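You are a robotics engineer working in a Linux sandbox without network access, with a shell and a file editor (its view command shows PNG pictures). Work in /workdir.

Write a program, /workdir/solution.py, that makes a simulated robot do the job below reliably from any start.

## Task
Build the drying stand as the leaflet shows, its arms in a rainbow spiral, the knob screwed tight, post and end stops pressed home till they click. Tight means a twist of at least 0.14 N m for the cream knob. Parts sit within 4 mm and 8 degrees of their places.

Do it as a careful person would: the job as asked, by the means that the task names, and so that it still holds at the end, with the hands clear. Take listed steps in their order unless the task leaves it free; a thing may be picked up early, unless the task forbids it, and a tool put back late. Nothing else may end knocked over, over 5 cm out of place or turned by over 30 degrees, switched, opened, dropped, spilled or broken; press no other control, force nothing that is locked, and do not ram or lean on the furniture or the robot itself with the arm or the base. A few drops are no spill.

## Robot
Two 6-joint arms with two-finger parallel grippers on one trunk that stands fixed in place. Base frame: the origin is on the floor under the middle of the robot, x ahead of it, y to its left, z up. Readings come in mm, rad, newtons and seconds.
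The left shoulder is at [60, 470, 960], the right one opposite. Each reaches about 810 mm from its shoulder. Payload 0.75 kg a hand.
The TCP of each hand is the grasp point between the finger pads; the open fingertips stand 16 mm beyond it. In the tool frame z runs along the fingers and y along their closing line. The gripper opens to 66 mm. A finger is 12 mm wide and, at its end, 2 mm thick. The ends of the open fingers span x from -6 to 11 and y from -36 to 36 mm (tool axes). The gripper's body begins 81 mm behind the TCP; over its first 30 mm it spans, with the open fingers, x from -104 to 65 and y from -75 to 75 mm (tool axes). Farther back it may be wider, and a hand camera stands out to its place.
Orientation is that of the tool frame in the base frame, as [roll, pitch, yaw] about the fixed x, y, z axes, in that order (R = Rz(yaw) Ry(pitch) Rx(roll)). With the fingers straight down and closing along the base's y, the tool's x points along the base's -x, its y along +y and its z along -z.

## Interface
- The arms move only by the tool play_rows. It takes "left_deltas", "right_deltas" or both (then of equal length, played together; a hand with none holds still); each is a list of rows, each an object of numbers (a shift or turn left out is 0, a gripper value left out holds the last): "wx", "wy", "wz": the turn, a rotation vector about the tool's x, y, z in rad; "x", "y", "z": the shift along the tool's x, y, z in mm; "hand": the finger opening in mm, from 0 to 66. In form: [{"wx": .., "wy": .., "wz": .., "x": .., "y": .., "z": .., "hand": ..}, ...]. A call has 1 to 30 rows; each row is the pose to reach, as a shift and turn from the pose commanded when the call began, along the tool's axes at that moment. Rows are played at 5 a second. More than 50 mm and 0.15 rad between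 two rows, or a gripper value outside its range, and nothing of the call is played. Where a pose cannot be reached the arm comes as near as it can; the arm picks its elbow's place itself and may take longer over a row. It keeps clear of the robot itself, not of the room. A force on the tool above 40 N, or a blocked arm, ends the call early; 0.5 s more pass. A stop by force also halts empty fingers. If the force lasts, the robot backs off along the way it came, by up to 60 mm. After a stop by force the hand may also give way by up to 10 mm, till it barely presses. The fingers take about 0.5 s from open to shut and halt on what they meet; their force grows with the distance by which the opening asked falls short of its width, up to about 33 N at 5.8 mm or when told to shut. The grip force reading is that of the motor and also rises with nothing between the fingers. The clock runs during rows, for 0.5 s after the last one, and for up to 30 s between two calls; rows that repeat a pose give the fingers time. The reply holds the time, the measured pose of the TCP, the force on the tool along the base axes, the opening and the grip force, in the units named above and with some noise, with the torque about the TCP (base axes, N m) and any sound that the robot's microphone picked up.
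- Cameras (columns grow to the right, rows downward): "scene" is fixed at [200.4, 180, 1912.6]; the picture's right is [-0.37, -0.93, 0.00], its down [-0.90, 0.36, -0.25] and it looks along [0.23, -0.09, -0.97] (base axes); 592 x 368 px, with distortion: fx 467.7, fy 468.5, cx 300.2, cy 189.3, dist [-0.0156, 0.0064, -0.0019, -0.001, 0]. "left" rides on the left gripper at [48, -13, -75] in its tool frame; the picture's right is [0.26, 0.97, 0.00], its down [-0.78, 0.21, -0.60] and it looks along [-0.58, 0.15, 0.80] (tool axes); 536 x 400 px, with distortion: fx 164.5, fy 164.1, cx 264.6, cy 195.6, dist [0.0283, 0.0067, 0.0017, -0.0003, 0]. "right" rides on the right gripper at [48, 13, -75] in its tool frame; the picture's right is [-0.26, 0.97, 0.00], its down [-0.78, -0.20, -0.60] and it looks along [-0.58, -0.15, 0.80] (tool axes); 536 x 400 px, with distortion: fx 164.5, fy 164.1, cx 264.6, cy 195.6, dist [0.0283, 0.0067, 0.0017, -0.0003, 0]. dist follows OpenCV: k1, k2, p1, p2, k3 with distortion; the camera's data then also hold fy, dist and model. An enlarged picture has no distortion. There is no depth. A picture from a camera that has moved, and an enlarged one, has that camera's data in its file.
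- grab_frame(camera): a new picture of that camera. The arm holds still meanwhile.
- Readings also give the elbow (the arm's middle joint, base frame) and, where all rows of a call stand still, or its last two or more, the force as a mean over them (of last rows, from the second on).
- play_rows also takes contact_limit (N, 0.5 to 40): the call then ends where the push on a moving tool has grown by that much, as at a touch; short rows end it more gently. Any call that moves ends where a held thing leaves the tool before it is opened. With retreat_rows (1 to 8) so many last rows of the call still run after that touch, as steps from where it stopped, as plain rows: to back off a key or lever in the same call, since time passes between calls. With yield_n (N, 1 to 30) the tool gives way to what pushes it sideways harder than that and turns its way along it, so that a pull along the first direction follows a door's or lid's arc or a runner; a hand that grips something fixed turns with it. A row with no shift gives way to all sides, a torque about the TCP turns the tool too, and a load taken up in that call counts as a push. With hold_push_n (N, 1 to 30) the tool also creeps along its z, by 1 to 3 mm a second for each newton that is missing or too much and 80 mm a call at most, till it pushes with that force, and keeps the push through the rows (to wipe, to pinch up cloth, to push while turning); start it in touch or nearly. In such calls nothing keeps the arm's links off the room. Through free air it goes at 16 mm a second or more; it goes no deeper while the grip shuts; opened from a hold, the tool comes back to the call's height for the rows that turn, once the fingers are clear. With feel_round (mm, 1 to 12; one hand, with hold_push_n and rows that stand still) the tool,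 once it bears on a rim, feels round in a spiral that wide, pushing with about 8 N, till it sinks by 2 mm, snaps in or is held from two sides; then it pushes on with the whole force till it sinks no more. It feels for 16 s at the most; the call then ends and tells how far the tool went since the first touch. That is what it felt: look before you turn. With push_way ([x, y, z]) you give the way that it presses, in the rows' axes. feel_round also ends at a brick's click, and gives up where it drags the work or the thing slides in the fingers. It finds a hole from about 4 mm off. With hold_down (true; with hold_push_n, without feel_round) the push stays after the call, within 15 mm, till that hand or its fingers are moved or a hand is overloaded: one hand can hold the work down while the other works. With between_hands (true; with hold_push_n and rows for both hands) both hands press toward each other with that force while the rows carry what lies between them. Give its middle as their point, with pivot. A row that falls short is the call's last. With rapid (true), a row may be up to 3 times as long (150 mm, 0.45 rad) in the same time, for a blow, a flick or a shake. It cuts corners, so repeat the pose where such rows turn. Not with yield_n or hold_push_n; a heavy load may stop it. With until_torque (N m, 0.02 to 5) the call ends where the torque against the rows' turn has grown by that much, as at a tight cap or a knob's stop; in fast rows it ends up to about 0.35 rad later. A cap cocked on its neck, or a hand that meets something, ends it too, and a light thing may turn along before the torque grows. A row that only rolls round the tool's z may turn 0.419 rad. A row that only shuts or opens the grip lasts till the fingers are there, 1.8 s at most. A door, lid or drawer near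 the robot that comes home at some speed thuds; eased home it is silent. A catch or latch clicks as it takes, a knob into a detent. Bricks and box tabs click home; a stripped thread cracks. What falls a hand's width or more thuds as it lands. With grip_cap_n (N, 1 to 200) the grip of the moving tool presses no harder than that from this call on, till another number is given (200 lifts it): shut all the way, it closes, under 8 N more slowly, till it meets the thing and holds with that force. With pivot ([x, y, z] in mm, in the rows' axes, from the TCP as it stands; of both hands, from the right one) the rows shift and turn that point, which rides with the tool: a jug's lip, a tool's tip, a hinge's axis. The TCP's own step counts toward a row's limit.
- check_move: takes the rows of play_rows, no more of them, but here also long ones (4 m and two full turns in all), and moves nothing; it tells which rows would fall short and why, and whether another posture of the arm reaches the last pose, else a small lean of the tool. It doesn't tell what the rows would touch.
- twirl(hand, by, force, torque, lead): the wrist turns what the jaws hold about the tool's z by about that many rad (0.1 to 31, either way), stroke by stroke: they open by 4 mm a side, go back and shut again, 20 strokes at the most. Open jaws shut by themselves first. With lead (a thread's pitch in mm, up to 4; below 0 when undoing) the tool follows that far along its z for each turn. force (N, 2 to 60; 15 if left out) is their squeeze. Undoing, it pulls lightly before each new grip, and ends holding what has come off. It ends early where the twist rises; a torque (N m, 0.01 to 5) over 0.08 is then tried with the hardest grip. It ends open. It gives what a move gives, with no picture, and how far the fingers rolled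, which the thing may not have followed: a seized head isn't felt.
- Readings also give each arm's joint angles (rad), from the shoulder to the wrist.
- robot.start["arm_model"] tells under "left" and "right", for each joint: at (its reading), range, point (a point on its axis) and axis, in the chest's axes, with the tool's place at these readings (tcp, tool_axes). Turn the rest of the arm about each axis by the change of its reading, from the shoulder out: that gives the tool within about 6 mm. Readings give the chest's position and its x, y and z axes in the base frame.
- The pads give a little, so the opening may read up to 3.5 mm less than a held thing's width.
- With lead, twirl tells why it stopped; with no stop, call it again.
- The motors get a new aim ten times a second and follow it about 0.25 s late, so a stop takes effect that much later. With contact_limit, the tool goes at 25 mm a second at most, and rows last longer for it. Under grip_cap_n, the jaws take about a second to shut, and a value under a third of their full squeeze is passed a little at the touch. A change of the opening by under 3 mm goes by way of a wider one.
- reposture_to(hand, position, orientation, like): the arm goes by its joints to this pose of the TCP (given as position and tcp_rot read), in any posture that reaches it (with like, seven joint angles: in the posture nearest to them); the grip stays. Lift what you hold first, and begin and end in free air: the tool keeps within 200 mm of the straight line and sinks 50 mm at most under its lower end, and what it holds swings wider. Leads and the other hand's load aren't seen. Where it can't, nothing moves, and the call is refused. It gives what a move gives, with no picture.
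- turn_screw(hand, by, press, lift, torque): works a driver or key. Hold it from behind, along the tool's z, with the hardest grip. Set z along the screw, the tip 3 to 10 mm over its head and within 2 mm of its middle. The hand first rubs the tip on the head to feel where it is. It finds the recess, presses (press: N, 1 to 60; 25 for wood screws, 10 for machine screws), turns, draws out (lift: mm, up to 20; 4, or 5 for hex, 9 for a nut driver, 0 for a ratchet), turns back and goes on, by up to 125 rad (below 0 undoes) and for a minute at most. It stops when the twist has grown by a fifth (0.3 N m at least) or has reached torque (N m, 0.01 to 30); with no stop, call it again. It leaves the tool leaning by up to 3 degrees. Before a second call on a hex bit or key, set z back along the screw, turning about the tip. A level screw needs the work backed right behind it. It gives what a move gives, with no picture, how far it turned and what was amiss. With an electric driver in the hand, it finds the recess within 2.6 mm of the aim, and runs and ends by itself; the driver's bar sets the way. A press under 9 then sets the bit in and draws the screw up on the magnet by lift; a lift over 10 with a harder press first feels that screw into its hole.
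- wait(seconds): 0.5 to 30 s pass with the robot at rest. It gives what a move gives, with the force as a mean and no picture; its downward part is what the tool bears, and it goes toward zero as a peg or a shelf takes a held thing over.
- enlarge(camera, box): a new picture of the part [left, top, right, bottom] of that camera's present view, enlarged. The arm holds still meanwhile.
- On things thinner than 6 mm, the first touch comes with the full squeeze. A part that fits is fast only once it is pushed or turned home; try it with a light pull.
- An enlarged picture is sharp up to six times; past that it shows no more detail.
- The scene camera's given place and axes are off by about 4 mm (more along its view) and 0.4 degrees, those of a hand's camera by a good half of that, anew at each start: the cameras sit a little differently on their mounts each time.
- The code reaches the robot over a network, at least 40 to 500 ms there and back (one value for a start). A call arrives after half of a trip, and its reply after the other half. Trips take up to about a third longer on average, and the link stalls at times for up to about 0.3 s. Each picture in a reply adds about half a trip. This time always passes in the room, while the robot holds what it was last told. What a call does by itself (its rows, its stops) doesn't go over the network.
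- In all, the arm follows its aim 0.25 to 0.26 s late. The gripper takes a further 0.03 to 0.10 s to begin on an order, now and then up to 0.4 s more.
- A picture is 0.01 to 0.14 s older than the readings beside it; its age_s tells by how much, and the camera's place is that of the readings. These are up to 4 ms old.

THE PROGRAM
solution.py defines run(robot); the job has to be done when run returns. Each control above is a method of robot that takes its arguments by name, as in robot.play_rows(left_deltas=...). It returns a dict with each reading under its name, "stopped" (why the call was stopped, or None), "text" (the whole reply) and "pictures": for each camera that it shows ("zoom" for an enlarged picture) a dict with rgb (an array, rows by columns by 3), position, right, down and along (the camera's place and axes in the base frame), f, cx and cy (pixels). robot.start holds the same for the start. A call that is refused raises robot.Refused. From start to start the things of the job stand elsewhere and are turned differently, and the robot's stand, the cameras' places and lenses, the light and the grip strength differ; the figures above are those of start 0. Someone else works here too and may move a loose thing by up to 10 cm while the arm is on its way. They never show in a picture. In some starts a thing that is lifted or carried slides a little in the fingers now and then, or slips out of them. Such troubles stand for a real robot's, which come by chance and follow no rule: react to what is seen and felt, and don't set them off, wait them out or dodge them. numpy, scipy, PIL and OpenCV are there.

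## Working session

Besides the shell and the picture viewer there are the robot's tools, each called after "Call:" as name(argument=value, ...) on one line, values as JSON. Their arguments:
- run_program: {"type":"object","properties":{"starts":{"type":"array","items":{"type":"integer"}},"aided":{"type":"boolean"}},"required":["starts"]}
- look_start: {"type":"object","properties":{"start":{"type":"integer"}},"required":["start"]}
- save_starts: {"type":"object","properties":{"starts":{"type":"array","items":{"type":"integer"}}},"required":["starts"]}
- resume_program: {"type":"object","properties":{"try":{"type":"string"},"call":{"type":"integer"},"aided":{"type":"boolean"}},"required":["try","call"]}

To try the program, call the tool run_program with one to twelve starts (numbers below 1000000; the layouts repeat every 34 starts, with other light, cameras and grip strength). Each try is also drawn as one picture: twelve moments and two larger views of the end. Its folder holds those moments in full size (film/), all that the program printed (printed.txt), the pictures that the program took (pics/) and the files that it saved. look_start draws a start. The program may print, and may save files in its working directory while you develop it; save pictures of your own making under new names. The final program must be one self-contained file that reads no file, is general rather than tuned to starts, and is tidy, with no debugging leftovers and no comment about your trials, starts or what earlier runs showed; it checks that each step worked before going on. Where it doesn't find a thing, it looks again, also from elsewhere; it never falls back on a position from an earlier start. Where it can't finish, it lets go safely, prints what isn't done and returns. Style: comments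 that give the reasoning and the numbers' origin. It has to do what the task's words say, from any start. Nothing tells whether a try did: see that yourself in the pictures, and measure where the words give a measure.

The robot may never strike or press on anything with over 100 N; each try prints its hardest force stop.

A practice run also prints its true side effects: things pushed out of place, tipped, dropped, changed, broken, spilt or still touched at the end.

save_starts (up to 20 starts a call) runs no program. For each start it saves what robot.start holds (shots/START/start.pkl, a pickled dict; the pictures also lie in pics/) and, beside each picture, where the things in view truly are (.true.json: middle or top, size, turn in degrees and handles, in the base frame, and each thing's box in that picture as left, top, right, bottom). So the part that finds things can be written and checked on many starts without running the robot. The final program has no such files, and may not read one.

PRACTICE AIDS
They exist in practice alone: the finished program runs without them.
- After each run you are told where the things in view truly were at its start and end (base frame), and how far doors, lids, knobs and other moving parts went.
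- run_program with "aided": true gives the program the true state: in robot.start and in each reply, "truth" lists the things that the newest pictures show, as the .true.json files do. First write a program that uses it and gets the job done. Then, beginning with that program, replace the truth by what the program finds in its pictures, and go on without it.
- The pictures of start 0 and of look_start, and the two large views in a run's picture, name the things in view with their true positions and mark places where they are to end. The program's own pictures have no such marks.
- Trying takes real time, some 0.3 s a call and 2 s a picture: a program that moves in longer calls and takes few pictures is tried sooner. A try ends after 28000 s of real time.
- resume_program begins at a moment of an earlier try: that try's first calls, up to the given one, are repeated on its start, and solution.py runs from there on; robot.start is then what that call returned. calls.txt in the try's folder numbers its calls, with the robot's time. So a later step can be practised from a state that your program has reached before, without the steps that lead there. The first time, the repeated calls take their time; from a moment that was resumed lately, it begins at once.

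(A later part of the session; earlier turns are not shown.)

```bash
cd /workdir; cat src/h_hand.py src/i_job.py
```

```text
from g_planning import *

# ------------------------------------------------- moving, looking, holding
PARKED = shift(330, -560, 1050) @ pointing(-20 * DEG, 0)  # for the right hand
MIRROR = np.diag([1.0, -1, 1, 1])


class Hand(Planner):
    def __init__(self, robot, side, world):
        super().__init__(robot, side, world)
        self.wide = View(robot.start["pictures"][side], self)

    def own(self, pose):
        """A pose for the right hand, mirrored if this is the left."""
        return pose if self.side == "right" else MIRROR @ pose @ MIRROR

    def move(self, path, opening=None, free=True, **options):
        if not np.isfinite(path).all():
            raise Trouble("a pose is out of reach")
        moved = np.abs(path[-1] - self.q) > 3 * FRICTION
        stopped = self.follow(path, opening, **options)
        note("   move", self.side, len(path), (path[-1] - self.q) * 1000, "bias", self.bias * 1000, self.force)  # dev
        self.checked(stopped)
        if free:
            self.bias += 0.4 * moved * np.clip(path[-1] - self.q, -0.03, 0.03)

    def travel(self, goal, opening=None):
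        """Go to these readings by a free way, halting at its corners so as not to cut them."""
        if not np.isfinite(goal).all():
            raise Trouble("a pose is out of reach")
        corners = self.route(goal, max(self.opening, opening or 0))
        self.move(np.concatenate([[*between(a, b, 0.7 if self.load else 0.9), b]
                                  for a, b in itertools.pairwise([self.q, *corners])]), opening)

    def glide(self, pose, step=10, **options):
        """Go to a tool pose in a straight line, step mm a row."""
        now = self.tool()
        way = untwist(inv(now) @ pose)
        rows = int(max(np.linalg.norm(way[:3]) / step, np.linalg.norm(way[3:]) / 0.08)) + 1
        self.move(self.solve(np.array([now @ twist(way * (k + 1) / rows) for k in range(rows)])), **options)

    def nudge(self, way, point):
        """Shift a point of the tool by a few mm with the three big joints. They move in jerks of
        1 to 2 mm, so the aims go 80 % of the way; a joint that is to stay is eased. The wrist
        jerks by 3 mm and is left alone."""
        step = np.linalg.solve(jacobian(self.q, point)[:3, :3], way)
        sense, lag = np.sign(step) * (np.abs(step) > 0.0009), (self.aim - self.rest(self.q))[:3]
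        lead = np.where(sense == 0, 0.7 * lag, sense * np.maximum(0.8 * FRICTION[:3], sense * lag) + 0.8 * step)
        self.checked(self.play([self.aim + np.r_[lead - lag, 0, 0, 0]] * 2))

    def settle(self, pose, point, tolerance):
        """Bring a point of the tool to where this pose has it."""
        for _ in range(7):
            miss = (carry(pose, point) - carry(self.tool(), point))[0]
            note("   settle", miss)  # dev
            if np.hypot(*miss[:2]) < tolerance and abs(miss[2]) < max(tolerance, 1.3):
                return
            self.nudge(np.clip(miss, -6, 6), point)

    def overreach(self, point):
        """How far (mm) the aim lies beyond the tool, friction apart: it presses with some 1.5 N a mm."""
        lag = self.aim - self.rest(self.q)
        return jacobian(self.q, point)[:3] @ (lag - np.clip(lag, -FRICTION, FRICTION))

    def checked(self, stopped):
        part = self.load
        if part and (self.opening < WIDTHS[part.kind] / 2 - 1 or "left the tool" in (stopped or "")):
            self.load, part.state, part.pose = None, "lost", self.tool() @ self.grip
            raise Trouble(f"the {part.name} slipped from the fingers")
        if stopped:
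            raise Trouble(f"the {self.side} hand was stopped: {stopped}")

    def fingers(self, opening, force=200):
        """Open or shut the fingers; with a limit on their force they take a second."""
        self.play([self.aim] * (3 if force == 200 else 6), opening, grip_cap_n=force)

    def push(self, force):
        """Press down with this force, of which the joints' friction keeps back some 4 N."""
        aim = self.rest(self.q) + self.lag(self.q, -force * UP, TIP)
        self.checked(self.play([np.r_[aim[:5], self.aim[5]]] * 2))

    def back_off(self):
        """Get away from whatever a failed step has left the hand close to."""
        try:
            if self.load and self.load.kind == "foot":
                return self.let_go("loose")
            if self.shut and not self.load and self.opening > 1.5:  # they are on something that is to stay
                self.fingers(min(self.opening + 16, 66))
            if self.room(self.q, self.opening, self.world.others(), self.outline())[0] < 20 or self.tool()[2, 3] < 790:
                self.glide(shift(z=30) @ self.tool() if self.load else self.tool() @ shift(z=-40), 8)
        except (Trouble, self.robot.Refused):
            self.play([self.rest(self.q)])

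    def park(self):
        self.travel(self.solve(self.own(PARKED)), 0)

    def picture(self, points=None):
        """A picture enlarged round these points, or of the whole view."""
        return View(self.snap(None if points is None else self.box_round(points)), self)

    def box_round(self, points):
        pixels, size = self.wide.pixels(carry(inv(self.tool() @ self.lens()), points)), self.wide.size
        low, high = np.clip(pixels.min(0), 0, size), np.clip(pixels.max(0), 0, size)
        half = size / 2 * np.clip(((high - low) / size).max(), 1 / 6, 0.9)
        middle = np.clip((low + high) / 2, half, size - half)
        return np.r_[middle - half, middle + half].round().astype(int).tolist()

    def snap(self, box=None):
        reply = self.robot.enlarge(camera=self.side, box=box) if box else self.robot.grab_frame(camera=self.side)
        self.listen(reply)
        return reply["pictures"]["zoom" if box else self.side]

    def sees(self, tool, points):
        """Would the camera see these points from this tool pose, past the fingers and their load?"""
        camera = tool @ self.lens()
        near = carry(inv(camera), points)
        screens = [(fingers_shape(self.opening), tool)] + ([(self.load.shape, tool @ self.grip)] if self.load else [])
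        return (self.wide.within(self.wide.pixels(near), 8).all() and near[:, 2].min() > 15
                and not any(shape.hides(carry(inv(pose), points), (inv(pose) @ camera)[:3, 3]).any() for shape, pose in screens))

    def look_round(self, place, distance, count=3):
        """Pictures of a place's surroundings from several sides."""
        views = []
        for q in self.vantages(place, distance, count):
            self.travel(q, None if self.load else 0)
            views += [self.picture(), self.picture(ball(place, 0.5 * distance))]
        return views

    def look_at(self, part, views, search=3.0):
        """Take one more picture of a part that is not held, and fit its pose to all of them."""
        views.append(self.picture(ball(part.middle, part.shape.radius + 2 * search + 2)))
        tip = 1 / part.shape.radius
        motion, share, last = refine(views, [(part.shape, part.pose)], shift(*part.middle),
                                     [4, 4, 2, 0.01 + tip / 4, 0.01 + tip / 4, 0.06],
                                     np.array([1, 1, 0.5, 0.003, 0.003, 0.01]) * search,
                                     self.world.others(part, around=part.middle))
        note("  look_at", part.name, share, last, carry(motion, part.middle)[0] - part.middle, untwist(motion)[3:] / DEG)  # dev
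        note.picture(views[-1], [(part.shape, motion @ part.pose)], part.name)  # dev
        if last < SEEN:
            part.state = "lost"
            raise Trouble(f"the {part.name} is not where it was")
        part.pose = motion @ part.pose

    def close_in(self, part, grasp, opening, tolerance=1.5):
        """Bring the open fingers round a part, looking at it again and again on the way in."""
        views = []
        self.travel(self.solve(part.pose @ grasp @ shift(z=-STAND_OFF)), opening)
        self.look_at(part, views)
        self.glide(part.pose @ grasp @ shift(z=-28))
        self.look_at(part, views, 1.5)
        self.glide(part.pose @ grasp, 6, free=False)
        self.settle(part.pose @ grasp, TIP, tolerance)
        self.look_at(part, views, 1.0)

    def grab(self, part, grasp):
        width = WIDTHS[part.kind]
        self.close_in(part, grasp, width + 20, 3 if part.kind == "foot" else 1.5)
        self.fingers(0)
        note("  closed", self.opening)  # dev
        if not width - 5 < self.opening < width + 3 or self.opening < 0.3:
            self.fingers(width + 20)
            raise Trouble(f"the fingers missed the {part.name}")
        self.load, part.state, self.grip = part, "held", inv(self.tool()) @ part.pose
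        self.grip[1, 3] -= (self.grip @ grasp)[1, 3]  # the fingers have centred it

    def take(self, part, grasp):
        self.grab(part, grasp)
        self.glide(self.raised(self.tool(), LIFT), 8)
        self.check_hold()

    def drag(self, goal):
        """Slide the held foot straight to the goal. That takes some 12 N. The aim leads by half of
        it, as the foot slips on in jerks; what is still missing then is added."""
        now = self.tool() @ self.grip
        way, angle = goal[:3, 3] - now[:3, 3], wrap(heading(goal) - heading(now))
        length = np.hypot(*way[:2]) + 1e-6
        shares = np.linspace(0, 1, int(max(length / 10, abs(angle) / 0.04)) + 2)
        path = self.solve(shift(*np.outer(way, shares)) @ shift(*now[:3, 3]) @ turn(2, angle * shares)
                          @ shift(*-now[:3, 3]) @ self.tool())
        self.move(path + self.lag(path, np.r_[way[:2] / length * 6, 3], TIP), free=False)
        missing = (goal - self.tool() @ self.grip)[:2, 3] @ way[:2] / length
        note("   drag", way, angle / DEG, self.force, self.opening, missing)  # dev
        if missing > 6:
            more = self.solve(shift(*way / length * min(missing, 25)) @ self.tool()) - self.q
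            self.play(self.aim + np.outer([0.3, 0.6, 0.9, 0.9], np.nan_to_num(more)))
        self.play([self.rest(self.q)] * 2)

    def read_socket(self, foot):
        """Find how the foot's hexagon is turned, from a close picture of it."""
        middle = carry(foot.pose, [0, 0, BOSS_HEIGHT])[0]
        view = self.picture(ball(middle, 24))
        fits = []
        for pose in foot.pose @ turn(2, np.arange(-24, 25, 12) * DEG):
            motion, share, _ = refine([view], [(SHAPES["socket"], pose)], shift(*middle), [2, 2, 0.5, 1e-3, 1e-3, 0.2],
                                      [1, 1, 0.2, 0, 0, 0.08])
            fits.append((share, motion @ pose))
        share, pose = max(fits, key=lambda f: f[0])
        note("  socket", [(round(s, 2), round(heading(p) / DEG, 1)) for s, p in fits])  # dev
        note.picture(view, [(SHAPES["socket"], pose)], "socket")  # dev
        foot.pose = foot.pose @ turn(2, heading(inv(foot.pose) @ pose))

    def check_hold(self):
        """See how the part sits in the fingers. It may have slid or swung between the pads."""
        part, tool = self.load, self.tool()
        view = self.picture(ball(carry(tool @ self.grip, part.shape.edges[::9, :3]), 8))
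        slips = [FLAT, *(shift(*TIP) @ twist([x, 0, z, 0, swing * DEG, 0]) @ shift(*-TIP)
                         for x, z, swing in ((0, 4, 0), (-4, 0, 0), (4, 0, 0), (0, 0, -10), (0, 0, 10), (0, 8, 0)))]
        motion, share, _ = best_of([view], [(part.shape, tool @ self.grip)], tool @ slips @ inv(tool), tool @ shift(*TIP),
                                   [2, 1.5, 2, 0.02, 0.06, 0.02], [1.5, 1.5, 1.5, 0.01, 0.03, 0.01],
                                   self.world.others(around=tool[:3, 3]))
        note("  hold", part.name, share, untwist(inv(tool) @ motion @ tool) / [1, 1, 1, DEG, DEG, DEG], self.opening)  # dev
        note.picture(view, [(part.shape, motion @ tool @ self.grip)], "hold")  # dev
        if share > SEEN:
            self.grip = inv(tool) @ motion @ tool @ self.grip
        part.pose = tool @ self.grip

    def let_go(self, state):
        """Ease off, open the fingers and draw them back."""
        part = self.load
        part.pose, part.state, self.load = self.tool() @ self.grip, state, None
        self.fingers(WIDTHS[part.kind] + 14)
        self.glide(self.tool() @ shift(z=-40), 8)

    def put(self, goals, cost=0.0):
        """Set the held part down on the table in one of these poses."""
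        part = self.load
        plan = self.plan(part, goals, LIFT, cost=cost)
        if not plan:
            raise Trouble(f"no place is in reach for the {part.name}")
        self.travel(self.solve(shift(z=LIFT) @ plan[2] @ inv(self.grip)))
        self.check_hold()
        self.glide(shift(z=7) @ plan[2] @ inv(self.grip))
        self.glide(shift(z=-2) @ plan[2] @ inv(self.grip), 3, free=False)
        self.let_go("loose")
        part.pose = plan[2]
        self.look_at(part, [])


TIP = np.array([0.0, 0.0, 10.0])  # the middle of the pads


def ball(points, radius):
    """Points that span the room within radius of the given ones."""
    return (np.atleast_2d(points)[:, None] + radius * np.r_[np.eye(3), -np.eye(3)]).reshape(-1, 3)
from h_hand import *

# ----------------------------------------------------------------- the job
# Poses of the right hand from which its half of the table is seen from many sides:
# x, y, z in mm, and bearing, tilt and roll in degrees.
LOOKOUTS = [(380, -560, 940, 0, 15, 0), (520, -520, 900, 70, 15, -40), (560, -300, 910, 20, 20, -120),
            (420, -300, 880, -40, 20, -30), (400, -200, 1030, 30, 10, 0), (300, -240, 950, 70, 15, 70),
            (460, -130, 900, -10, 25, 70), (520, -80, 880, 50, 35, 0), (320, -40, 900, 100, 15, 20)]
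# Places in the mat's frame round which a part is looked for that the sweep has missed.
SEARCH_PLACES = [(150, 130, 0), (130, 380, 0), (150, -130, 0), (100, -380, 0), (-80, -150, 0), (-80, 250, 0), (0, -620, 0)]
SITE_DISTANCE = 410  # from the right shoulder: there the hand can come down on all six pegs
OVERHANG = 200  # from the post: the stand's arms, and room for the hand beside them
SOCKET_DEPTH = 24.5
HOVER = 25  # mm over its entry from which a part is aimed
# The leaflet's order, and each part's pose over the foot's underside.
ARM_PLACES = [shift(z=103 + HUB_HEIGHT * k) @ turn(2, 60 * DEG * k) for k in range(6)]
PLACES = {"foot": FLAT, "post": shift(z=BOSS_HEIGHT - SOCKET_DEPTH), "dish": shift(z=BOSS_HEIGHT), "sleeve": shift(z=43),
          **dict(zip(HUES, ARM_PLACES)), "collar": shift(z=211), "knob": shift(z=220),
          **{stop: arm @ shift(ARM_LENGTH, 0, PAD_HEIGHT) for stop, arm in zip(STOPS, ARM_PLACES)}}
# Where the next part first meets one that others are put on.
SPIKES = {"foot": shift(z=BOSS_HEIGHT), "post": shift(z=POST_LENGTH), "arm": shift(ARM_LENGTH, 0, PEG_TOP)}
ALIKE = {"foot": SIXTHS, "post": SIXTHS, "arm": [FLAT]}  # turns that make no difference; others are round


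class Job:
    def __init__(self, robot):
        self.robot, self.world = robot, World()
        self.parts, self.site, self.kept_free = self.world.parts, None, []
        self.right, self.left = self.hands = [Hand(robot, side, self.world) for side in ("right", "left")]
        self.sounds = self.left.sounds = self.right.sounds

    def survey(self):
        """Both hands sweep the table, the left in reverse order so that they don't meet."""
        shots = []
        for stations in zip(LOOKOUTS, LOOKOUTS[::-1]):
            goals = [hand.rest(hand.solve(hand.own(shift(*s[:3]) @ pointing(*np.multiply(s[3:], DEG)))))
                     for hand, s in zip(self.hands, stations)]
            if not shots:
                for hand, goal in zip(self.hands, goals):
                    hand.reposture(goal)
            count = max(len(between(hand.aim, goal, 0.8)) for hand, goal in zip(self.hands, goals))
            reply = self.robot.play_rows(**{
                hand.side + "_deltas": hand.rows([*np.linspace(hand.aim, goal, count + 1)[1:], goal, goal], 0)
                for hand, goal in zip(self.hands, goals)})
            for hand, goal in zip(self.hands, goals):
                hand.played(reply, goal)
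                # The half of the picture that the fingers leave free is also taken enlarged.
                pictures = [hand.snap(box) for box in (None, [28, 0, 284, 191], [252, 0, 508, 191])]
                shots.append((hand, pictures, inv(hand.as_read) @ camera_pose(pictures[0])))
        for hand in self.hands:
            # The tool's angles are read in steps of 0.1 degrees; a mean gives the camera's mount more finely.
            mounts = np.array([mount for owner, _, mount in shots if owner is hand])
            note("mount", untwist(inv(hand.mount) @ mounts).mean(0) * [1, 1, 1, 1e3, 1e3, 1e3], untwist(inv(hand.mount) @ mounts).std(0) * [1, 1, 1, 1e3, 1e3, 1e3])  # dev
            hand.mount = hand.mount @ twist(untwist(inv(hand.mount) @ mounts).mean(0))
        views = [View(picture, hand) for hand, pictures, _ in shots for picture in pictures]
        note.save("survey", views)  # dev
        self.world.take_stock(self.hands, views)

    def lane(self):
        """The corners of a way for the foot to the bare table right of the mat, and the parts in that way."""
        foot, mat = self.parts["foot"], self.world.mat

        def on_mat(xs, ys):
            return carry(mat, np.reshape([(x, y, 0) for x in xs for y in ys], (-1, 3)))

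        sites = on_mat(range(-100, 200, 20), range(-620, -540, 25)) if self.site is None else self.site[None, :3, 3]
        reach = np.linalg.norm(sites[:, :2] - SHOULDER["right"][:2], axis=1)
        sites, reach = sites[abs(reach - SITE_DISTANCE) < 55], reach[abs(reach - SITE_DISTANCE) < 55]
        here = carry(inv(mat), foot.pose[:3, 3])[0]
        firsts = np.r_[foot.pose[None, :3, 3], on_mat(range(-100, 101, 10), np.arange(-160, here[1], 40))]
        seconds = on_mat(range(-100, 101, 10), [-400]) if here[1] > -380 else foot.pose[None, :3, 3]
        things = [p for p in self.parts.values() if p is not foot and p.state == "loose"]

        def leg(a, b):
            """For each pair of ends: the length, and each thing's distance from the foot's rim."""
            a, b = a[:, None, None], b[None, :, None]
            points = (a + np.linspace(0, 1, 25)[:, None] * (b - a)) * [1, 1, 0] + [0, 0, MAT_TOP + 3]
            gaps = [p.shape.distance(carry(inv(p.pose), points)).min(-1) - 70 for p in things]
            return np.linalg.norm(b - a, axis=-1)[..., 0], np.stack(gaps, -1)

        (one, gap1), (two, gap2), (three, gap3) = leg(foot.pose[None, :3, 3], firsts), leg(firsts, seconds), leg(seconds, sites)
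        gaps = np.minimum(np.minimum(gap1[0, :, None], gap2)[:, :, None], gap3)
        crowding = sum(np.maximum(1 - p.shape.distance(carry(inv(p.pose), sites)) / OVERHANG, 0) for p in things)
        fixed = np.array([p.kind in ("cradle", "post") for p in things])
        trouble = np.where(gaps < np.where(fixed, 8, 12), np.where(fixed, 50, 1), np.maximum(25 - gaps, 0) / 40)
        costs = (trouble.sum(-1) + ((one[0, :, None] + two)[:, :, None] + three) / 500
                 + ((reach - SITE_DISTANCE) / 60) ** 2 / 2 + 2 * crowding)
        i, j, k = np.unravel_index(costs.argmin(), costs.shape)
        self.site = shift(*sites[k, :2], TABLE_TOP)
        return (np.array([foot.pose[:3, 3], firsts[i], seconds[j], sites[k]]),
                [p for p, gap, stays in zip(things, gaps[i, j, k], fixed) if gap < 12 and not stays])

    def base_of(self, part):
        """The part that this one is put on."""
        if part.kind == "stop":
            return self.parts[list(HUES)[STOPS.index(part.name)]]
        return self.parts["foot" if part.kind == "post" else "post"]

    def seats(self, part):
        """The poses that the part may have in the stand, and the height from which it is aimed."""
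        base = self.base_of(part)
        foot = base.pose @ inv(PLACES[base.name]) if base.state == "fitted" else self.site
        entry = (foot @ PLACES[base.name] @ SPIKES[base.kind])[2, 3]
        seat = foot @ PLACES[part.name]
        return seat @ np.array(ALIKE.get(part.kind, AROUND)), entry - seat[2, 3] + HOVER

    def free_spots(self, part):
        """Poses on the mat or right of it in which the part would lie as usual, with room for the fingers."""
        x, y = np.meshgrid(np.arange(-170, 300, 20), np.arange(-690, 200, 20))
        turns = AROUND[::2] if part.kind in ("arm", "post") else [FLAT]
        places = carry(self.world.mat, np.c_[x.ravel(), y.ravel(), 0 * x.ravel()])
        places = places[np.linalg.norm(places[:, :2] - SHOULDER["right"][:2], axis=1) < 720]
        spots = shift(*places[:, :2].T, self.world.floor(*places[:, :2].T))
        spots = (spots[:, None] @ turns @ RESTS[part.kind][0][0]).reshape(-1, 4, 4)
        points = carry(spots, part.shape.edges[::len(part.shape.edges) // 40, :3])
        things = [*self.world.others(part), (Scenery(), self.world.mat), *self.kept_free]
        gap = np.min([shape.distance(carry(inv(pose), points)).min(1) for shape, pose in things], axis=0)
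        inside, (x, y, _) = self.world.inside_mat(points[..., 0], points[..., 1]), carry(inv(self.world.mat), points).T
        on_table = (inside.max(1) < -8) & (y.max(0) < -430) & (y.min(0) > -715) & (x.min(0) > -165)
        keep = (gap > 14) & ((inside.min(1) > 3) | on_table)
        from_site = np.linalg.norm(points[keep, :, :2] - self.site[:2, 3], axis=2).mean(1)
        return spots[keep], np.maximum(1 - (gap[keep] - 14) / 25, 0) / 2 + np.maximum(1 - from_site / OVERHANG, 0) * 3

    def relay(self, part, goals, rise):
        """A hand and a spot to which it can bring the part, such that the right hand can go on from there."""
        spots, costs = self.free_spots(part)
        costs = costs + self.right.ease(part, spots, goals, rise)
        best = None
        for hand in self.hands:
            reach = np.linalg.norm(spots[:, :2, 3] - SHOULDER[hand.side][:2], axis=1)
            first = np.argsort(costs + (np.maximum(reach - 520, 0) / 80) ** 2)[:40]
            turns = [FLAT] if part.kind in ("arm", "post") else AROUND[::2]
            tried, weights = (spots[first, None] @ turns).reshape(-1, 4, 4), np.repeat(costs[first], len(turns))
            for _ in range(5):
                plan = hand.plan(part, tried, LIFT, cost=weights, seating=False)
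                if not plan or best and plan[0] > best[1][0]:
                    break
                if self.right.plan(part, goals, rise, start=plan[2]):
                    best = hand, plan, tried, weights
                    break
                weights[np.linalg.norm(tried[:, :3, 3] - plan[2][:3, 3], axis=1) < 10] = np.inf
        return best

    def fetch(self, part):
        """Get the part into the right hand, held so that it can be brought to its seat."""
        goals, rise = self.seats(part)
        if self.right.load is part and self.right.plan(part, goals, rise):
            return
        for _ in range(3):
            self.ready(part)
            plan = self.right.plan(part, goals, rise)
            relay = None if plan and plan[0] < 4 else self.relay(part, goals, rise)
            note("fetch", part.name, plan and plan[0], relay and (relay[0].side, round(relay[1][0], 1)))  # dev
            if plan and (not relay or plan[0] < relay[1][0] + 2):
                self.call(self.right)
                return self.right.take(part, plan[1])
            if not relay:
                break
            self.shift_part(part, *relay)
        raise Trouble(f"the {part.name} is out of reach")

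    def shift_part(self, part, hand, plan, spots, costs):
        self.call(hand)
        hand.take(part, plan[1])
        hand.put(spots, costs)

    def set_aside(self, part):
        relay = self.relay(part, *self.seats(part))
        if not relay:
            raise Trouble(f"no place is free for the {part.name}")
        self.shift_part(part, *relay)

    def clear_site(self):
        """Move the parts away that the growing stand would bar the hand from."""
        stand = []
        for part in map(self.parts.get, list(PLACES)[1:]):
            goals, rise = self.seats(part)
            if part.state == "loose" and np.linalg.norm(part.middle[:2] - self.site[:2, 3]) < OVERHANG + 60:
                plan = self.right.plan(part, goals, rise, more=stand)
                if not plan or plan[0] > 3:
                    self.set_aside(part)
            stand += [(part.shape, goals[0])] * (part.kind == "arm" or part.kind == "post")

    def call(self, hand):
        """Let this hand have the table to itself."""
        for other in self.hands:
            if other is not hand and np.abs(other.q - other.solve(other.own(PARKED))).max() > 0.1:
                other.park()

    def slide_foot(self, corners):
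        """One leg of the foot's way, as long as one grip allows; by the right hand if it can."""
        foot = self.parts["foot"]
        way = next((c - corners[0] for c in corners[1:] if np.hypot(*(c - corners[0])[:2]) > 25), corners[-1] - corners[0])
        length = np.hypot(*way[:2]) + 1e-6
        for limit, hand, share in itertools.product((2.5, 6), self.hands, (1, 0.7, 0.45, 0.25)):
            place = corners[0] + way * min(1, 300 / length) * share
            place[2] = self.world.floor(*place[:2])
            turns = np.arange(-60, 61, 15) * DEG
            goals = shift(*place) @ turn(2, heading(foot.pose) + turns)
            plan = hand.plan(foot, goals, 0, cost=(turns / (70 * DEG)) ** 2)
            if plan and plan[0] < limit:
                note("slide", hand.side, plan[0], corners[0], place)  # dev
                self.call(hand)
                hand.grab(foot, plan[1])
                hand.drag(plan[2])
                hand.let_go("loose")
                foot.pose = shift(*foot.pose[:2, 3], self.world.floor(*foot.pose[:2, 3])) @ turn(2, heading(foot.pose))
                hand.look_at(foot, [], 4)
                return hand.read_socket(foot)
        raise Trouble("the foot is out of reach")

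    def place_foot(self):
        """The foot is too heavy to carry and stands too far off to build on it, so it is slid."""
        foot = self.parts["foot"]
        for _ in range(20):
            self.ready(*(p for p in self.parts.values() if p.pose is not None or p is foot))
            corners, in_lane = self.lane()
            note("lane", corners[:, :2], [p.name for p in in_lane])  # dev
            lane = Shape().block(95, 50, corners[-1, :2])
            for a, b in itertools.pairwise(corners[:, :2]):
                lane.block(80, 50, a, b)
            self.kept_free = [(lane, shift(z=TABLE_TOP))]
            off = inv(self.site) @ foot.pose
            if in_lane:
                self.set_aside(in_lane[0])
            elif np.hypot(*off[:2, 3]) > 25:
                self.slide_foot(corners)
            else:
                self.site, foot.state = foot.pose, "fitted"
                self.kept_free = [(Shape().block(OVERHANG, 50), foot.pose)]
                return self.clear_site()

        raise Trouble("the foot doesn't get to its place")

    def ready(self, *parts):
        """Empty both hands, and find these parts if they are lost."""
        for hand in self.hands:
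            if hand.load:
                hand.put(*self.spots_for(hand, hand.load))
        for part in parts:
            if part.state == "lost":
                self.look_for(part)

    def spots_for(self, hand, part):
        spots, costs = self.free_spots(part)
        first = np.argsort(costs + np.linalg.norm(spots[:, :2, 3] - hand.tool()[:2, 3], axis=1) / 200)[:150]
        turns = [FLAT] if part.kind in ("arm", "post") else AROUND[::2]
        return (spots[first, None] @ turns).reshape(-1, 4, 4), np.repeat(costs[first], len(turns))

    def look_for(self, part):
        """Look for a part round where it was last seen, and then all over the table."""
        places = [(place, 270) for place in carry(self.world.mat, SEARCH_PLACES)]
        if part.pose is not None:
            last = np.r_[part.middle[:2], MAT_TOP]
            places = [(last, 200), (last, 320), *sorted(places, key=lambda p: np.linalg.norm(p[0] - last))]
        cradle, views = self.parts["cradle"], []
        for place, distance in places:
            hand = self.left if place[1] > 30 else self.right
            self.call(hand)
            views = views[-12:] + hand.look_round(place, distance)
            note.save("search", views)  # dev
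            region = place[:2] - 1.2 * distance, place[:2] + 1.2 * distance
            if part.kind == "post":  # it may have gone along with its cradle
                state, cradle.state = cradle.state, "lost"
                self.world.search(views, ["cradle"], region)
                cradle.state = state if cradle.state == "lost" else "loose"
            self.world.search(views, [part.kind], region)
            if part.state != "lost":
                return
        raise Trouble(f"the {part.name} is nowhere to be seen")

    def persist(self, step, *arguments):
        """Try a step till it works; each try begins from what is then known."""
        for _ in range(6):
            try:
                return step(*arguments)
            except (Trouble, self.robot.Refused) as why:
                note("TROUBLE", why)  # dev
                last = why
                for hand in self.hands:
                    hand.back_off()
        raise Trouble(last)
```

```bash
cd /workdir; cat src/j_stand.py
```

```text
from i_job import *

# ------------------------------------------------------- building the stand
SPIKE_SHAPES = {"foot": SHAPES["socket"], "post": SHAPES["stud"], "arm": SHAPES["peg"]}
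# How far off a part may be and still be led in by the chamfers (mm).
CAPTURE = {"post": 1.5, "dish": 4, "sleeve": 4, "arm": 4, "collar": 1.5, "knob": 1.5, "stop": 1.3}
WRIST_END = 2.7  # rad either way, of the 3.05 that the last joint has
# A twist of 0.14 N m is asked for, and one of about 0.35 wrenches the post out of its catch.
TIGHT, MOST_TWIST = 0.15, 0.26
LIGHT_GRIP, FIRM_GRIP = 6, 28  # N; the light one slips round the knob below that most
# Tool poses in a stop's frame with one finger on the stop and one under its arm's pad. Pointing
# down by 25 degrees, the fingers press along the line between the two rims that they touch.
PITCHES = np.arange(10, 40, 5) * DEG
PINCHES = np.array([turn(2, bearing) @ shift(z=1) @ pointing(0, np.pi / 2 - pitch, roll) @ shift(z=-7)
                    for bearing in np.arange(0, 360, 15) * DEG for roll in (-np.pi / 2, np.pi / 2) for pitch in PITCHES])
PINCH_OPENING = 62


class Builder(Job):
    def __init__(self, robot):
        super().__init__(robot)
        self.post_out = True  # whether the post is out of its catch
        self.stand_astray = False  # whether it may have been shifted since it was last seen
        self.clicked = set()  # the stops that are home
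        self.running = []  # torques felt while the knob runs freely: the wrist's own friction

    def aim(self, part):
        """Bring the held part over its seat, looking at both. Returns the seat.

        The readings are off by 2 mm up here, differently in each posture. So the spike is measured
        anew, in two pictures from the posture in which the part will be put on."""
        hand, base = self.right, self.base_of(part)
        goals, rise = self.seats(part)
        plan = hand.plan(part, goals, rise)
        if not plan:
            raise Trouble(f"the {part.name} can't be brought to its seat as it is held")
        seat, entry, spike = plan[2], rise - HOVER, base.pose @ SPIKES[base.kind]
        others, views, motion = self.world.others(base, around=spike[:3, 3]), [], FLAT
        if base.kind == "arm":  # it has some play round the post
            starts = base.pose @ turn(2, np.array([0, -3, 3, -6, 6, -9, 9]) * DEG) @ inv(base.pose)
        else:
            starts = spiral(7, 1)
        for q in self.lookouts(seat @ shift(z=entry) @ inv(hand.grip), spike):
            hand.travel(q)
            hand.check_hold()
            views.append(hand.picture(ball((motion @ spike)[:3, 3], 14 if views else 26)))
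            views[-1].screens.append((part.shape, hand.grip))
            if len(views) == 1:
                motion, share, last = best_of(views, [(base.shape, base.pose)], starts, spike, [4, 4, 1, 0.003, 0.003, 0.03],
                                              [3, 3, 0.5, 0, 0, 0.01], others)
            else:
                motion, share, last = best_of(views, [(SPIKE_SHAPES[base.kind], base.pose)], [motion], spike,
                                              [3, 3, 3, 1e-4, 1e-4, 0.02 if part.kind == "post" else 1e-4],
                                              [1, 1, 1, 0, 0, 0], others)
            off = (motion @ spike - spike)[:3, 3]
            note("  base", share, last, off, untwist(motion)[3:] / DEG)  # dev
            note.picture(views[-1], [(base.shape, motion @ base.pose)], "base")  # dev
            if last < SEEN - 0.05:
                self.stand_astray = True
                raise Trouble(f"the seat of the {part.name} is not where it was")
        return shift(*off) @ seat

    def lookouts(self, tool, spike):
        """Readings for two pictures of the spike, a little above this tool pose; the nearer comes last."""
        hand, chosen = self.right, []
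        offsets = np.array([(aside * np.cos(a), aside * np.sin(a), up) for up in range(12, 70, 7) for aside in (0, 12, 25, 40, 55, 80)
                            for a in np.arange(0, 360, 30 if aside else 360) * DEG])
        costs = 1.5 * np.hypot(*offsets[:, :2].T) + offsets[:, 2]
        rim = carry(spike @ AROUND[::3], [7, 0, 0])[:, 0]
        for _ in range(2):
            for offset in offsets[np.argsort(costs)]:
                pose = shift(*offset) @ tool
                q = hand.solve(pose)
                if (np.isfinite(q).all() and hand.sees(pose, rim)
                        and hand.room(q, hand.opening, self.world.others(), hand.outline())[0] > 3):
                    break
            else:
                raise Trouble("the seat can't be seen")
            note("  lookout", offset)  # dev
            chosen.insert(0, q)
            # The other picture is to be taken some 40 mm across the line of sight from this one.
            sight = (pose @ hand.lens() - spike)[:3, 3]
            across = np.linalg.norm(np.cross(offsets - offset, sight), axis=1) / np.linalg.norm(sight)
            costs = costs + 6 * np.maximum(40 - across, 0)
        return chosen

    def miss(self, seat):
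        """How far the held part's origin is from the seat's."""
        return (self.right.tool() @ self.right.grip - seat)[:3, 3]

    def enter(self, part, seat, entry):
        """Thread the part in: down in small steps as long as it is in line, else back into line."""
        hand, mouth = self.right, self.right.grip[:3, 3]
        slack = CAPTURE[part.kind] / 2
        if np.hypot(*self.miss(seat)[:2]) > 4:
            hand.glide(seat @ shift(z=entry + 14) @ inv(hand.grip))
        hand.glide(seat @ shift(z=entry + 3.5) @ inv(hand.grip), 5)
        for _ in range(30):
            miss = self.miss(seat @ shift(z=entry))
            note("   enter", miss, hand.overreach(mouth), hand.force)  # dev
            resting = hand.overreach(mouth)[2] < (-2 if part.kind == "knob" else -4)
            # The knob's thread begins 2.5 mm into its hole.
            if miss[2] < (-4.5 if part.kind == "stop" else -3.5) or part.kind == "knob" and resting and miss[2] < -1.2:
                return
            if hand.overreach(mouth)[2] < -4:
                break
            down = 2.5 if np.hypot(*miss[:2]) < slack or miss[2] < -1.5 else np.clip(miss[2] - 2, 0, 2)
            hand.nudge(-np.r_[np.clip(miss[:2], -3, 3), down], mouth)
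        raise Trouble(f"the {part.name} doesn't go in")

    def lower(self, part, seat):
        """Slide the part down to its seat, going along with what guides it. Where it sticks, the
        hexagons may be out of line, and it is turned to and fro."""
        hand, swings = self.right, [5 * DEG, -5 * DEG, 10 * DEG, -10 * DEG]
        swing = 0
        for way in (12, 14, 30, *[40] * 8):
            miss = self.miss(seat)
            goal = max(miss[2] - way, -3)
            hand.glide(shift(*miss[:2] / 2, goal) @ seat @ turn(2, swing) @ inv(hand.grip), 5, free=False, contact_limit=18)
            note("   lower", self.miss(seat), hand.overreach(hand.grip[:3, 3]), hand.force)  # dev
            if self.miss(seat)[2] < 3.5:
                return
            swing = 0
            if self.miss(seat)[2] > goal + 6:
                if not swings:
                    break
                swing = swings.pop(0)
        raise Trouble(f"the {part.name} sticks on its way down")

    def press_post(self):
        for force in (8, 12, 16, 20, 25):
            if self.heed_post():
                self.right.push(force)
                note("   press", self.right.tool()[:3, 3], self.right.force)  # dev
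        if self.heed_post():
            raise Trouble("the post doesn't click")

    def check_peg(self, stop, seat):
        """The arm gives way so easily that only a picture tells whether its peg is in the stop."""
        hand, arm = self.right, self.base_of(stop)
        held = hand.tool() @ hand.grip
        view = hand.picture(ball(seat[:3, 3], 18))
        view.screens.append((stop.shape, hand.grip))
        pad = shift(*held[:3, 3]) @ turn(2, heading(arm.pose)) @ shift(-ARM_LENGTH, 0, -PAD_HEIGHT)
        motion, share, _ = best_of([view], [(SHAPES["peg"], pad)], shift(z=np.array([-4, -7, -9.5, -1.5])), shift(*held[:3, 3]),
                                   [0.5, 0.5, 2, 1e-3, 1e-3, 1e-3], [0.3, 0.3, 1, 0, 0, 0])
        gap = held[2, 3] - carry(motion, held[:3, 3])[0, 2]
        note("  gap", share, gap)  # dev
        note.picture(view, [(SHAPES["peg"], motion @ pad)], "gap")  # dev
        if share > SEEN and gap > PEG_TOP - PAD_HEIGHT - 2:
            raise Trouble(f"the {stop.name} sits on top of its peg")

    def draw_out(self, seat, entry):
        """Lift the held part clear for another try. If it won't come, it is left where it sticks."""
        hand = self.right
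        try:
            if hand.load:
                hand.glide(shift(z=max(entry + 12 - self.miss(seat)[2], 0)) @ hand.tool(), 6, free=False)
        except Trouble:
            if hand.load:
                hand.let_go("loose")

    def look_on_stand(self, part):
        """A part that got lost at the stand may be on it: in its seat, or stuck above it."""
        hand, (goals, rise) = self.right, self.seats(part)
        seat = nearest(goals, part.pose)
        if np.hypot(*(part.pose - seat)[:2, 3]) > 30:
            return
        self.ready()
        self.call(hand)
        heights = np.arange(0, rise - HOVER, 4)
        heights = heights[np.argsort(np.minimum(heights, np.abs(heights - (part.pose - seat)[2, 3]) + 1))]
        starts = shift(z=heights)
        if part.kind == "stop":
            starts = np.concatenate([shift(z=z) @ spiral(5, 2) for z in (2, 6)])
        middle = carry(seat, part.shape.middle)[0]
        views = hand.look_round(middle + UP * heights.mean(), 130 + heights.max() / 2 + part.shape.radius, 2)
        motion, share, _ = best_of(views, [(part.shape, seat)], starts, seat, [3, 3, 3, 0.01, 0.01, 0.05],
                                   [2, 2, 2, 0.005, 0.005, 0.02], self.world.others(part, around=middle))
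        note("on stand", part.name, share, untwist(inv(seat) @ motion @ seat))  # dev
        for view in views: note.picture(view, [(part.shape, motion @ seat)], "on stand")  # dev
        if share > SEEN + 0.05:
            part.pose, part.state = motion @ seat, "loose"

    def take_again(self, part):
        """Take hold of a part that is on the stand but not home. Returns its seat, if it is there."""
        goals, rise = self.seats(part)
        off = (part.pose - goals[0])[:3, 3]
        if part.state != "loose" or np.hypot(*off[:2]) > 15 or lean(part.pose) > 15 * DEG or off[2] < -5:
            return None
        seat = shift(*off[:2]) @ nearest(goals, part.pose)
        if part.kind != "post" and (off[2] < 3.5 or part.kind in ("knob", "stop")):
            part.state = "fitted"
            return seat
        plan = self.right.plan(part, [seat], 0)
        if not plan:
            raise Trouble(f"the {part.name} is stuck out of reach")
        self.right.grab(part, plan[1])
        return seat

    def mount(self, part):
        """Get a part to its place in the stand, from wherever it is."""
        hand = self.right
        if self.stand_astray:
            self.find_stand()
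        if part.state == "lost" and part.pose is not None:
            self.look_on_stand(part)
        seat = None if part.state == "lost" else self.take_again(part)
        if part.state == "fitted":
            return
        threaded, entry = seat is not None, self.seats(part)[1] - HOVER
        if not threaded:
            self.fetch(part)
            note.checkpoint(self, part.name + " held")  # dev
            seat = self.aim(part)
        self.heed_post()
        try:
            if not threaded:
                self.enter(part, seat, entry)
            if part.kind == "stop":
                self.check_peg(part, seat)
            elif part.kind != "knob":
                self.lower(part, seat)
            if part.kind == "post":
                self.press_post()
        except Trouble:
            self.draw_out(seat, entry)
            raise
        if part.kind == "knob":  # a first short stroke, so that the thread holds it
            part.pose, part.state, hand.load = hand.tool() @ hand.grip, "fitted", None
            hand.fingers(0, LIGHT_GRIP)
            hand.push(6)
            hand.roll(min(2.0, WRIST_END - hand.q[5]))
            return self.running.append(hand.moment[2])
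        hand.play([hand.rest(hand.q)])
        hand.let_go("fitted")
        if part.kind == "stop":
            self.heed_stop(part)
        part.pose = seat @ shift(z=2 * (part.kind == "stop"))
        hand.look_at(part, [])
        note("  seated", untwist(inv(seat) @ part.pose) / [1, 1, 1, DEG, DEG, DEG])  # dev
        if part.kind != "stop":
            if (part.pose - seat)[2, 3] > 3.5:
                part.state = "loose"
                raise Trouble(f"the {part.name} sits too high")
            part.pose = nearest(self.seats(part)[0], seat)

    def heed_post(self):
        """Whether the post is out of its catch, by the last sound since this was last asked."""
        if self.sounds:
            self.post_out = self.sounds[-1] == "pop"
            self.sounds.clear()
        return self.post_out

    def heed_stop(self, stop):
        """Whether the stop is home: while it is handled, the first click is its own."""
        if stop not in self.clicked and "snap" in self.sounds:
            self.sounds.remove("snap")
            self.clicked.add(stop)
        return stop in self.clicked

    def regrip(self, wrist, force):
        """Let go of the knob, roll the wrist to this angle and take hold again, right on its axis."""
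        hand, knob = self.right, self.parts["knob"]
        hand.play([np.r_[hand.rest(hand.q)[:5], hand.aim[5]]] * 3, WIDTHS["knob"] + 19, grip_cap_n=200)
        hand.roll(wrist - hand.q[5])
        view = hand.picture(ball(knob.middle, 30))
        motion, share, _ = best_of([view], [(knob.shape, knob.pose)], spiral(5, 3), shift(*knob.middle),
                                   [2, 2, 2, 0.003, 0.003, 0.01], [1.5, 1.5, 1, 0.001, 0.001, 0])
        note.picture(view, [(knob.shape, motion @ knob.pose)], "knob")  # dev
        if share < SEEN:
            knob.state, self.stand_astray = "lost", True
            raise Trouble("the knob is not on the post")
        knob.pose = shift(*(motion @ knob.pose - knob.pose)[:3, 3]) @ knob.pose
        note("  knob", share, (knob.pose - self.site @ PLACES["knob"])[:3, 3])  # dev
        tips = np.array([0.0, 0.0, 16.0])  # 11 mm over its underside, so that they stay off the collar
        upright = shift(*carry(knob.pose, 11 * UP)[0]) @ turn(2, heading(hand.tool())) @ turn(0, np.pi) @ shift(*-tips)
        if lean(inv(upright) @ hand.tool()) > 0.7 * DEG:  # leaning fingers would cock it
            hand.glide(upright, 6, free=False)
        hand.settle(upright, tips, 0.7)
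        hand.fingers(0, force)

    def seat_post(self):
        """Press the post back into its catch. A tight knob may keep it from going down that far,
        and is then undone bit by bit. Returns whether it was."""
        hand = self.right
        self.regrip(2.0, FIRM_GRIP)
        for step in range(14):
            hand.push(16 + step / 2)
            note("   reseat", hand.force, self.sounds)  # dev
            if not self.heed_post():
                break
            hand.roll(-0.3)
        self.post_out = False  # five times the force that the catch needs: with no click, it was in
        return step > 0

    def tighten(self, most):
        """Twist the stalled knob. Returns the third highest twist, since one reading is good to 0.03 N m only.

        The wrist is a spring, and the pads creep over the knob's ribs. So the spring is wound up
        again and again, each time just so far that the twist can't pass the most that is allowed."""
        hand, twists = self.right, [0.0] * 3
        hand.fingers(0, FIRM_GRIP)
        hand.push(18)
        for step in range(30):
            hand.roll(max(1000 * (most - max(twists[-1], 0)) / STIFFNESS[5], 0.002), dwell=0)
            twists.append(hand.moment[2] - np.median(self.running))
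            note("   tighten", hand.q[5], np.array(twists[-2:]) * 100, hand.force)  # dev
            if sorted(twists)[-3] >= TIGHT and step > 3 or self.heed_post() or step > 10 and max(twists) < 0.07:
                break
        hand.play([hand.rest(hand.q)] * 2)
        return sorted(twists)[-3]

    def screw(self):
        """Run the knob down with a light grip, stroke by stroke, and tighten it where it stalls. The
        fingers may slip only briefly: rubbing round a fast knob, they walk the stand over the table."""
        hand, knob, height, most = self.right, self.parts["knob"], np.inf, MOST_TWIST
        self.mount(knob)
        stalled = knob in self.clicked
        if np.linalg.norm(carry(hand.tool(), TIP) - knob.middle) > 15:
            plan = hand.plan(knob, [knob.pose], 0)
            if not plan:
                raise Trouble("the knob is out of reach")
            self.stand_astray = True
            hand.close_in(knob, plan[1], WIDTHS["knob"] + 19)
        self.stand_astray = True
        for _ in range(30):
            if self.heed_post() and self.seat_post():
                stalled, height = False, np.inf
            self.regrip(-WRIST_END, LIGHT_GRIP)
            if stalled or knob.pose[2, 3] > height - 0.4:  # a stroke brings 1.07 mm
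                twist = self.tighten(most)
                stalled, height = twist > 0.05, np.inf
                if twist >= TIGHT and not self.heed_post():
                    self.clicked.add(knob)
                    hand.fingers(WIDTHS["knob"] + 19)
                    return hand.glide(hand.tool() @ shift(z=-40), 8)
                most += 0.03 * (stalled and not self.heed_post())
            else:
                hand.push(7)
                stalled, height = hand.roll(WRIST_END - hand.q[5], 0.25, until_torque=0.06), knob.pose[2, 3]
                note("  stroke", stalled, hand.q[5], hand.moment[2], hand.force, hand.opening, self.sounds)  # dev
                self.running += [] if stalled else [hand.moment[2]]
        raise Trouble("the knob doesn't get tight")

    def find_stand(self):
        """See where the stand is now, and how it is turned."""
        hand, foot = self.right, self.parts["foot"]
        self.call(hand)
        fitted = [p for p in self.parts.values() if p.state == "fitted"]
        top = np.r_[self.site[:2, 3], max(p.pose[2, 3] for p in fitted) - 40 * (len(fitted) > 4)]
        views = hand.look_round(top, 230, 2)
        foot.state = "lost"
        self.world.search(views, ["foot"], [top[:2] - 200, top[:2] + 200], 0.45)
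        foot.state = "fitted"
        keyed = [(p.shape, p.pose) for p in fitted if p.kind in ("arm", "post")] or [(foot.shape, self.site)]
        turns = turn(2, np.array(sorted(range(-28, 29, 4), key=abs)) * DEG)
        motion, share, _ = best_of(views, keyed, shift(*foot.pose[:2, 3]) @ turns @ shift(*-self.site[:2, 3]), self.site,
                                   [3, 3, 0.01, 1e-4, 1e-4, 0.05], [2, 2, 0, 0, 0, 0.02])
        foot.pose = self.site
        note("stand", share, (motion @ self.site - self.site)[:3, 3], heading(motion) / DEG)  # dev
        for view in views: note.picture(view, [(s, motion @ p) for s, p in keyed], "stand")  # dev
        if share < SEEN - 0.05:
            raise Trouble("the stand is not to be seen")
        for part in fitted:
            part.pose = motion @ part.pose
        if len(fitted) == 1:
            hand.read_socket(foot)
        self.site, self.stand_astray = foot.pose, False
        self.kept_free = [(Shape().block(OVERHANG, 50), foot.pose)]

    def pinch(self, stop):
        """Press a stop home between finger and thumb. Pressed from above alone, its arm would
        lever the post out of its catch."""
        hand, things = self.right, self.world.others(stop, self.base_of(stop))
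        upright = shift(*stop.pose[:3, 3])
        q = hand.solve(np.stack([upright @ PINCHES @ shift(z=-STAND_OFF), upright @ PINCHES], 1))
        costs = hand.strain(q).max(1) + np.resize(((PITCHES - 22 * DEG) / (15 * DEG)) ** 2, len(q))
        costs = costs + 0.2 * np.abs(q[:, 0] - hand.q).sum(1)
        arm = self.base_of(stop)
        bar = (Shape().block(4.1, 12.1, b=(ARM_LENGTH - 18, 0)), arm.pose)
        for k in np.nonzero(np.isfinite(costs))[0]:
            costs[k] += max(20 - hand.room(np.linspace(*q[k], 4), PINCH_OPENING, [*things, bar]).min(), 0) ** 2 / 40
        k = np.nan_to_num(costs, nan=np.inf).argmin()
        note("pinch", stop.name, costs[k], k // 12 * 15, k % 12, q[k, 1] / DEG)  # dev
        if not costs[k] < 12:
            raise Trouble(f"the fingers can't get round the {stop.name}")
        stop.pose = upright
        hand.close_in(stop, PINCHES[k], PINCH_OPENING, 1.2)
        self.heed_post()
        for force in (10, 20, 30):
            if not self.heed_stop(stop):
                hand.fingers(0, force)
                note("  pinched", hand.opening, hand.force, self.sounds)  # dev
        hand.fingers(PINCH_OPENING)
        hand.glide(hand.tool() @ shift(z=-STAND_OFF), 8)
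        if not self.heed_stop(stop):
            raise Trouble(f"the {stop.name} doesn't click")

    def fit_stop(self, stop):
        self.mount(stop)
        if stop not in self.clicked:
            self.pinch(stop)
        if self.heed_post():
            self.screw()

    def build(self):
        """Go through the leaflet's steps. Returns those that are not done."""
        self.persist(self.survey)
        for part in map(self.parts.get, PLACES):
            with contextlib.suppress(Trouble, self.robot.Refused):  # it is looked for again in its turn
                self.ready(part)
        note.checkpoint(self, "surveyed")  # dev
        self.persist(self.place_foot)
        for part in map(self.parts.get, list(PLACES)[1:]):
            note("STEP", part.name)  # dev
            if part.kind == "stop":
                self.persist(self.fit_stop, part)
            elif part.kind == "knob":
                self.persist(self.screw)
            else:
                self.persist(self.mount, part)

    def clear_off(self):
        """Set down whatever is held, and take both hands away."""
        for step in (self.ready, self.left.park, self.right.park):
            with contextlib.suppress(Trouble):
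                self.persist(step)


def nearest(goals, pose):
    """Of poses that differ by a turn, the one most like this."""
    return min(goals, key=lambda goal: np.abs(goal - pose)[:3, :3].sum())
```

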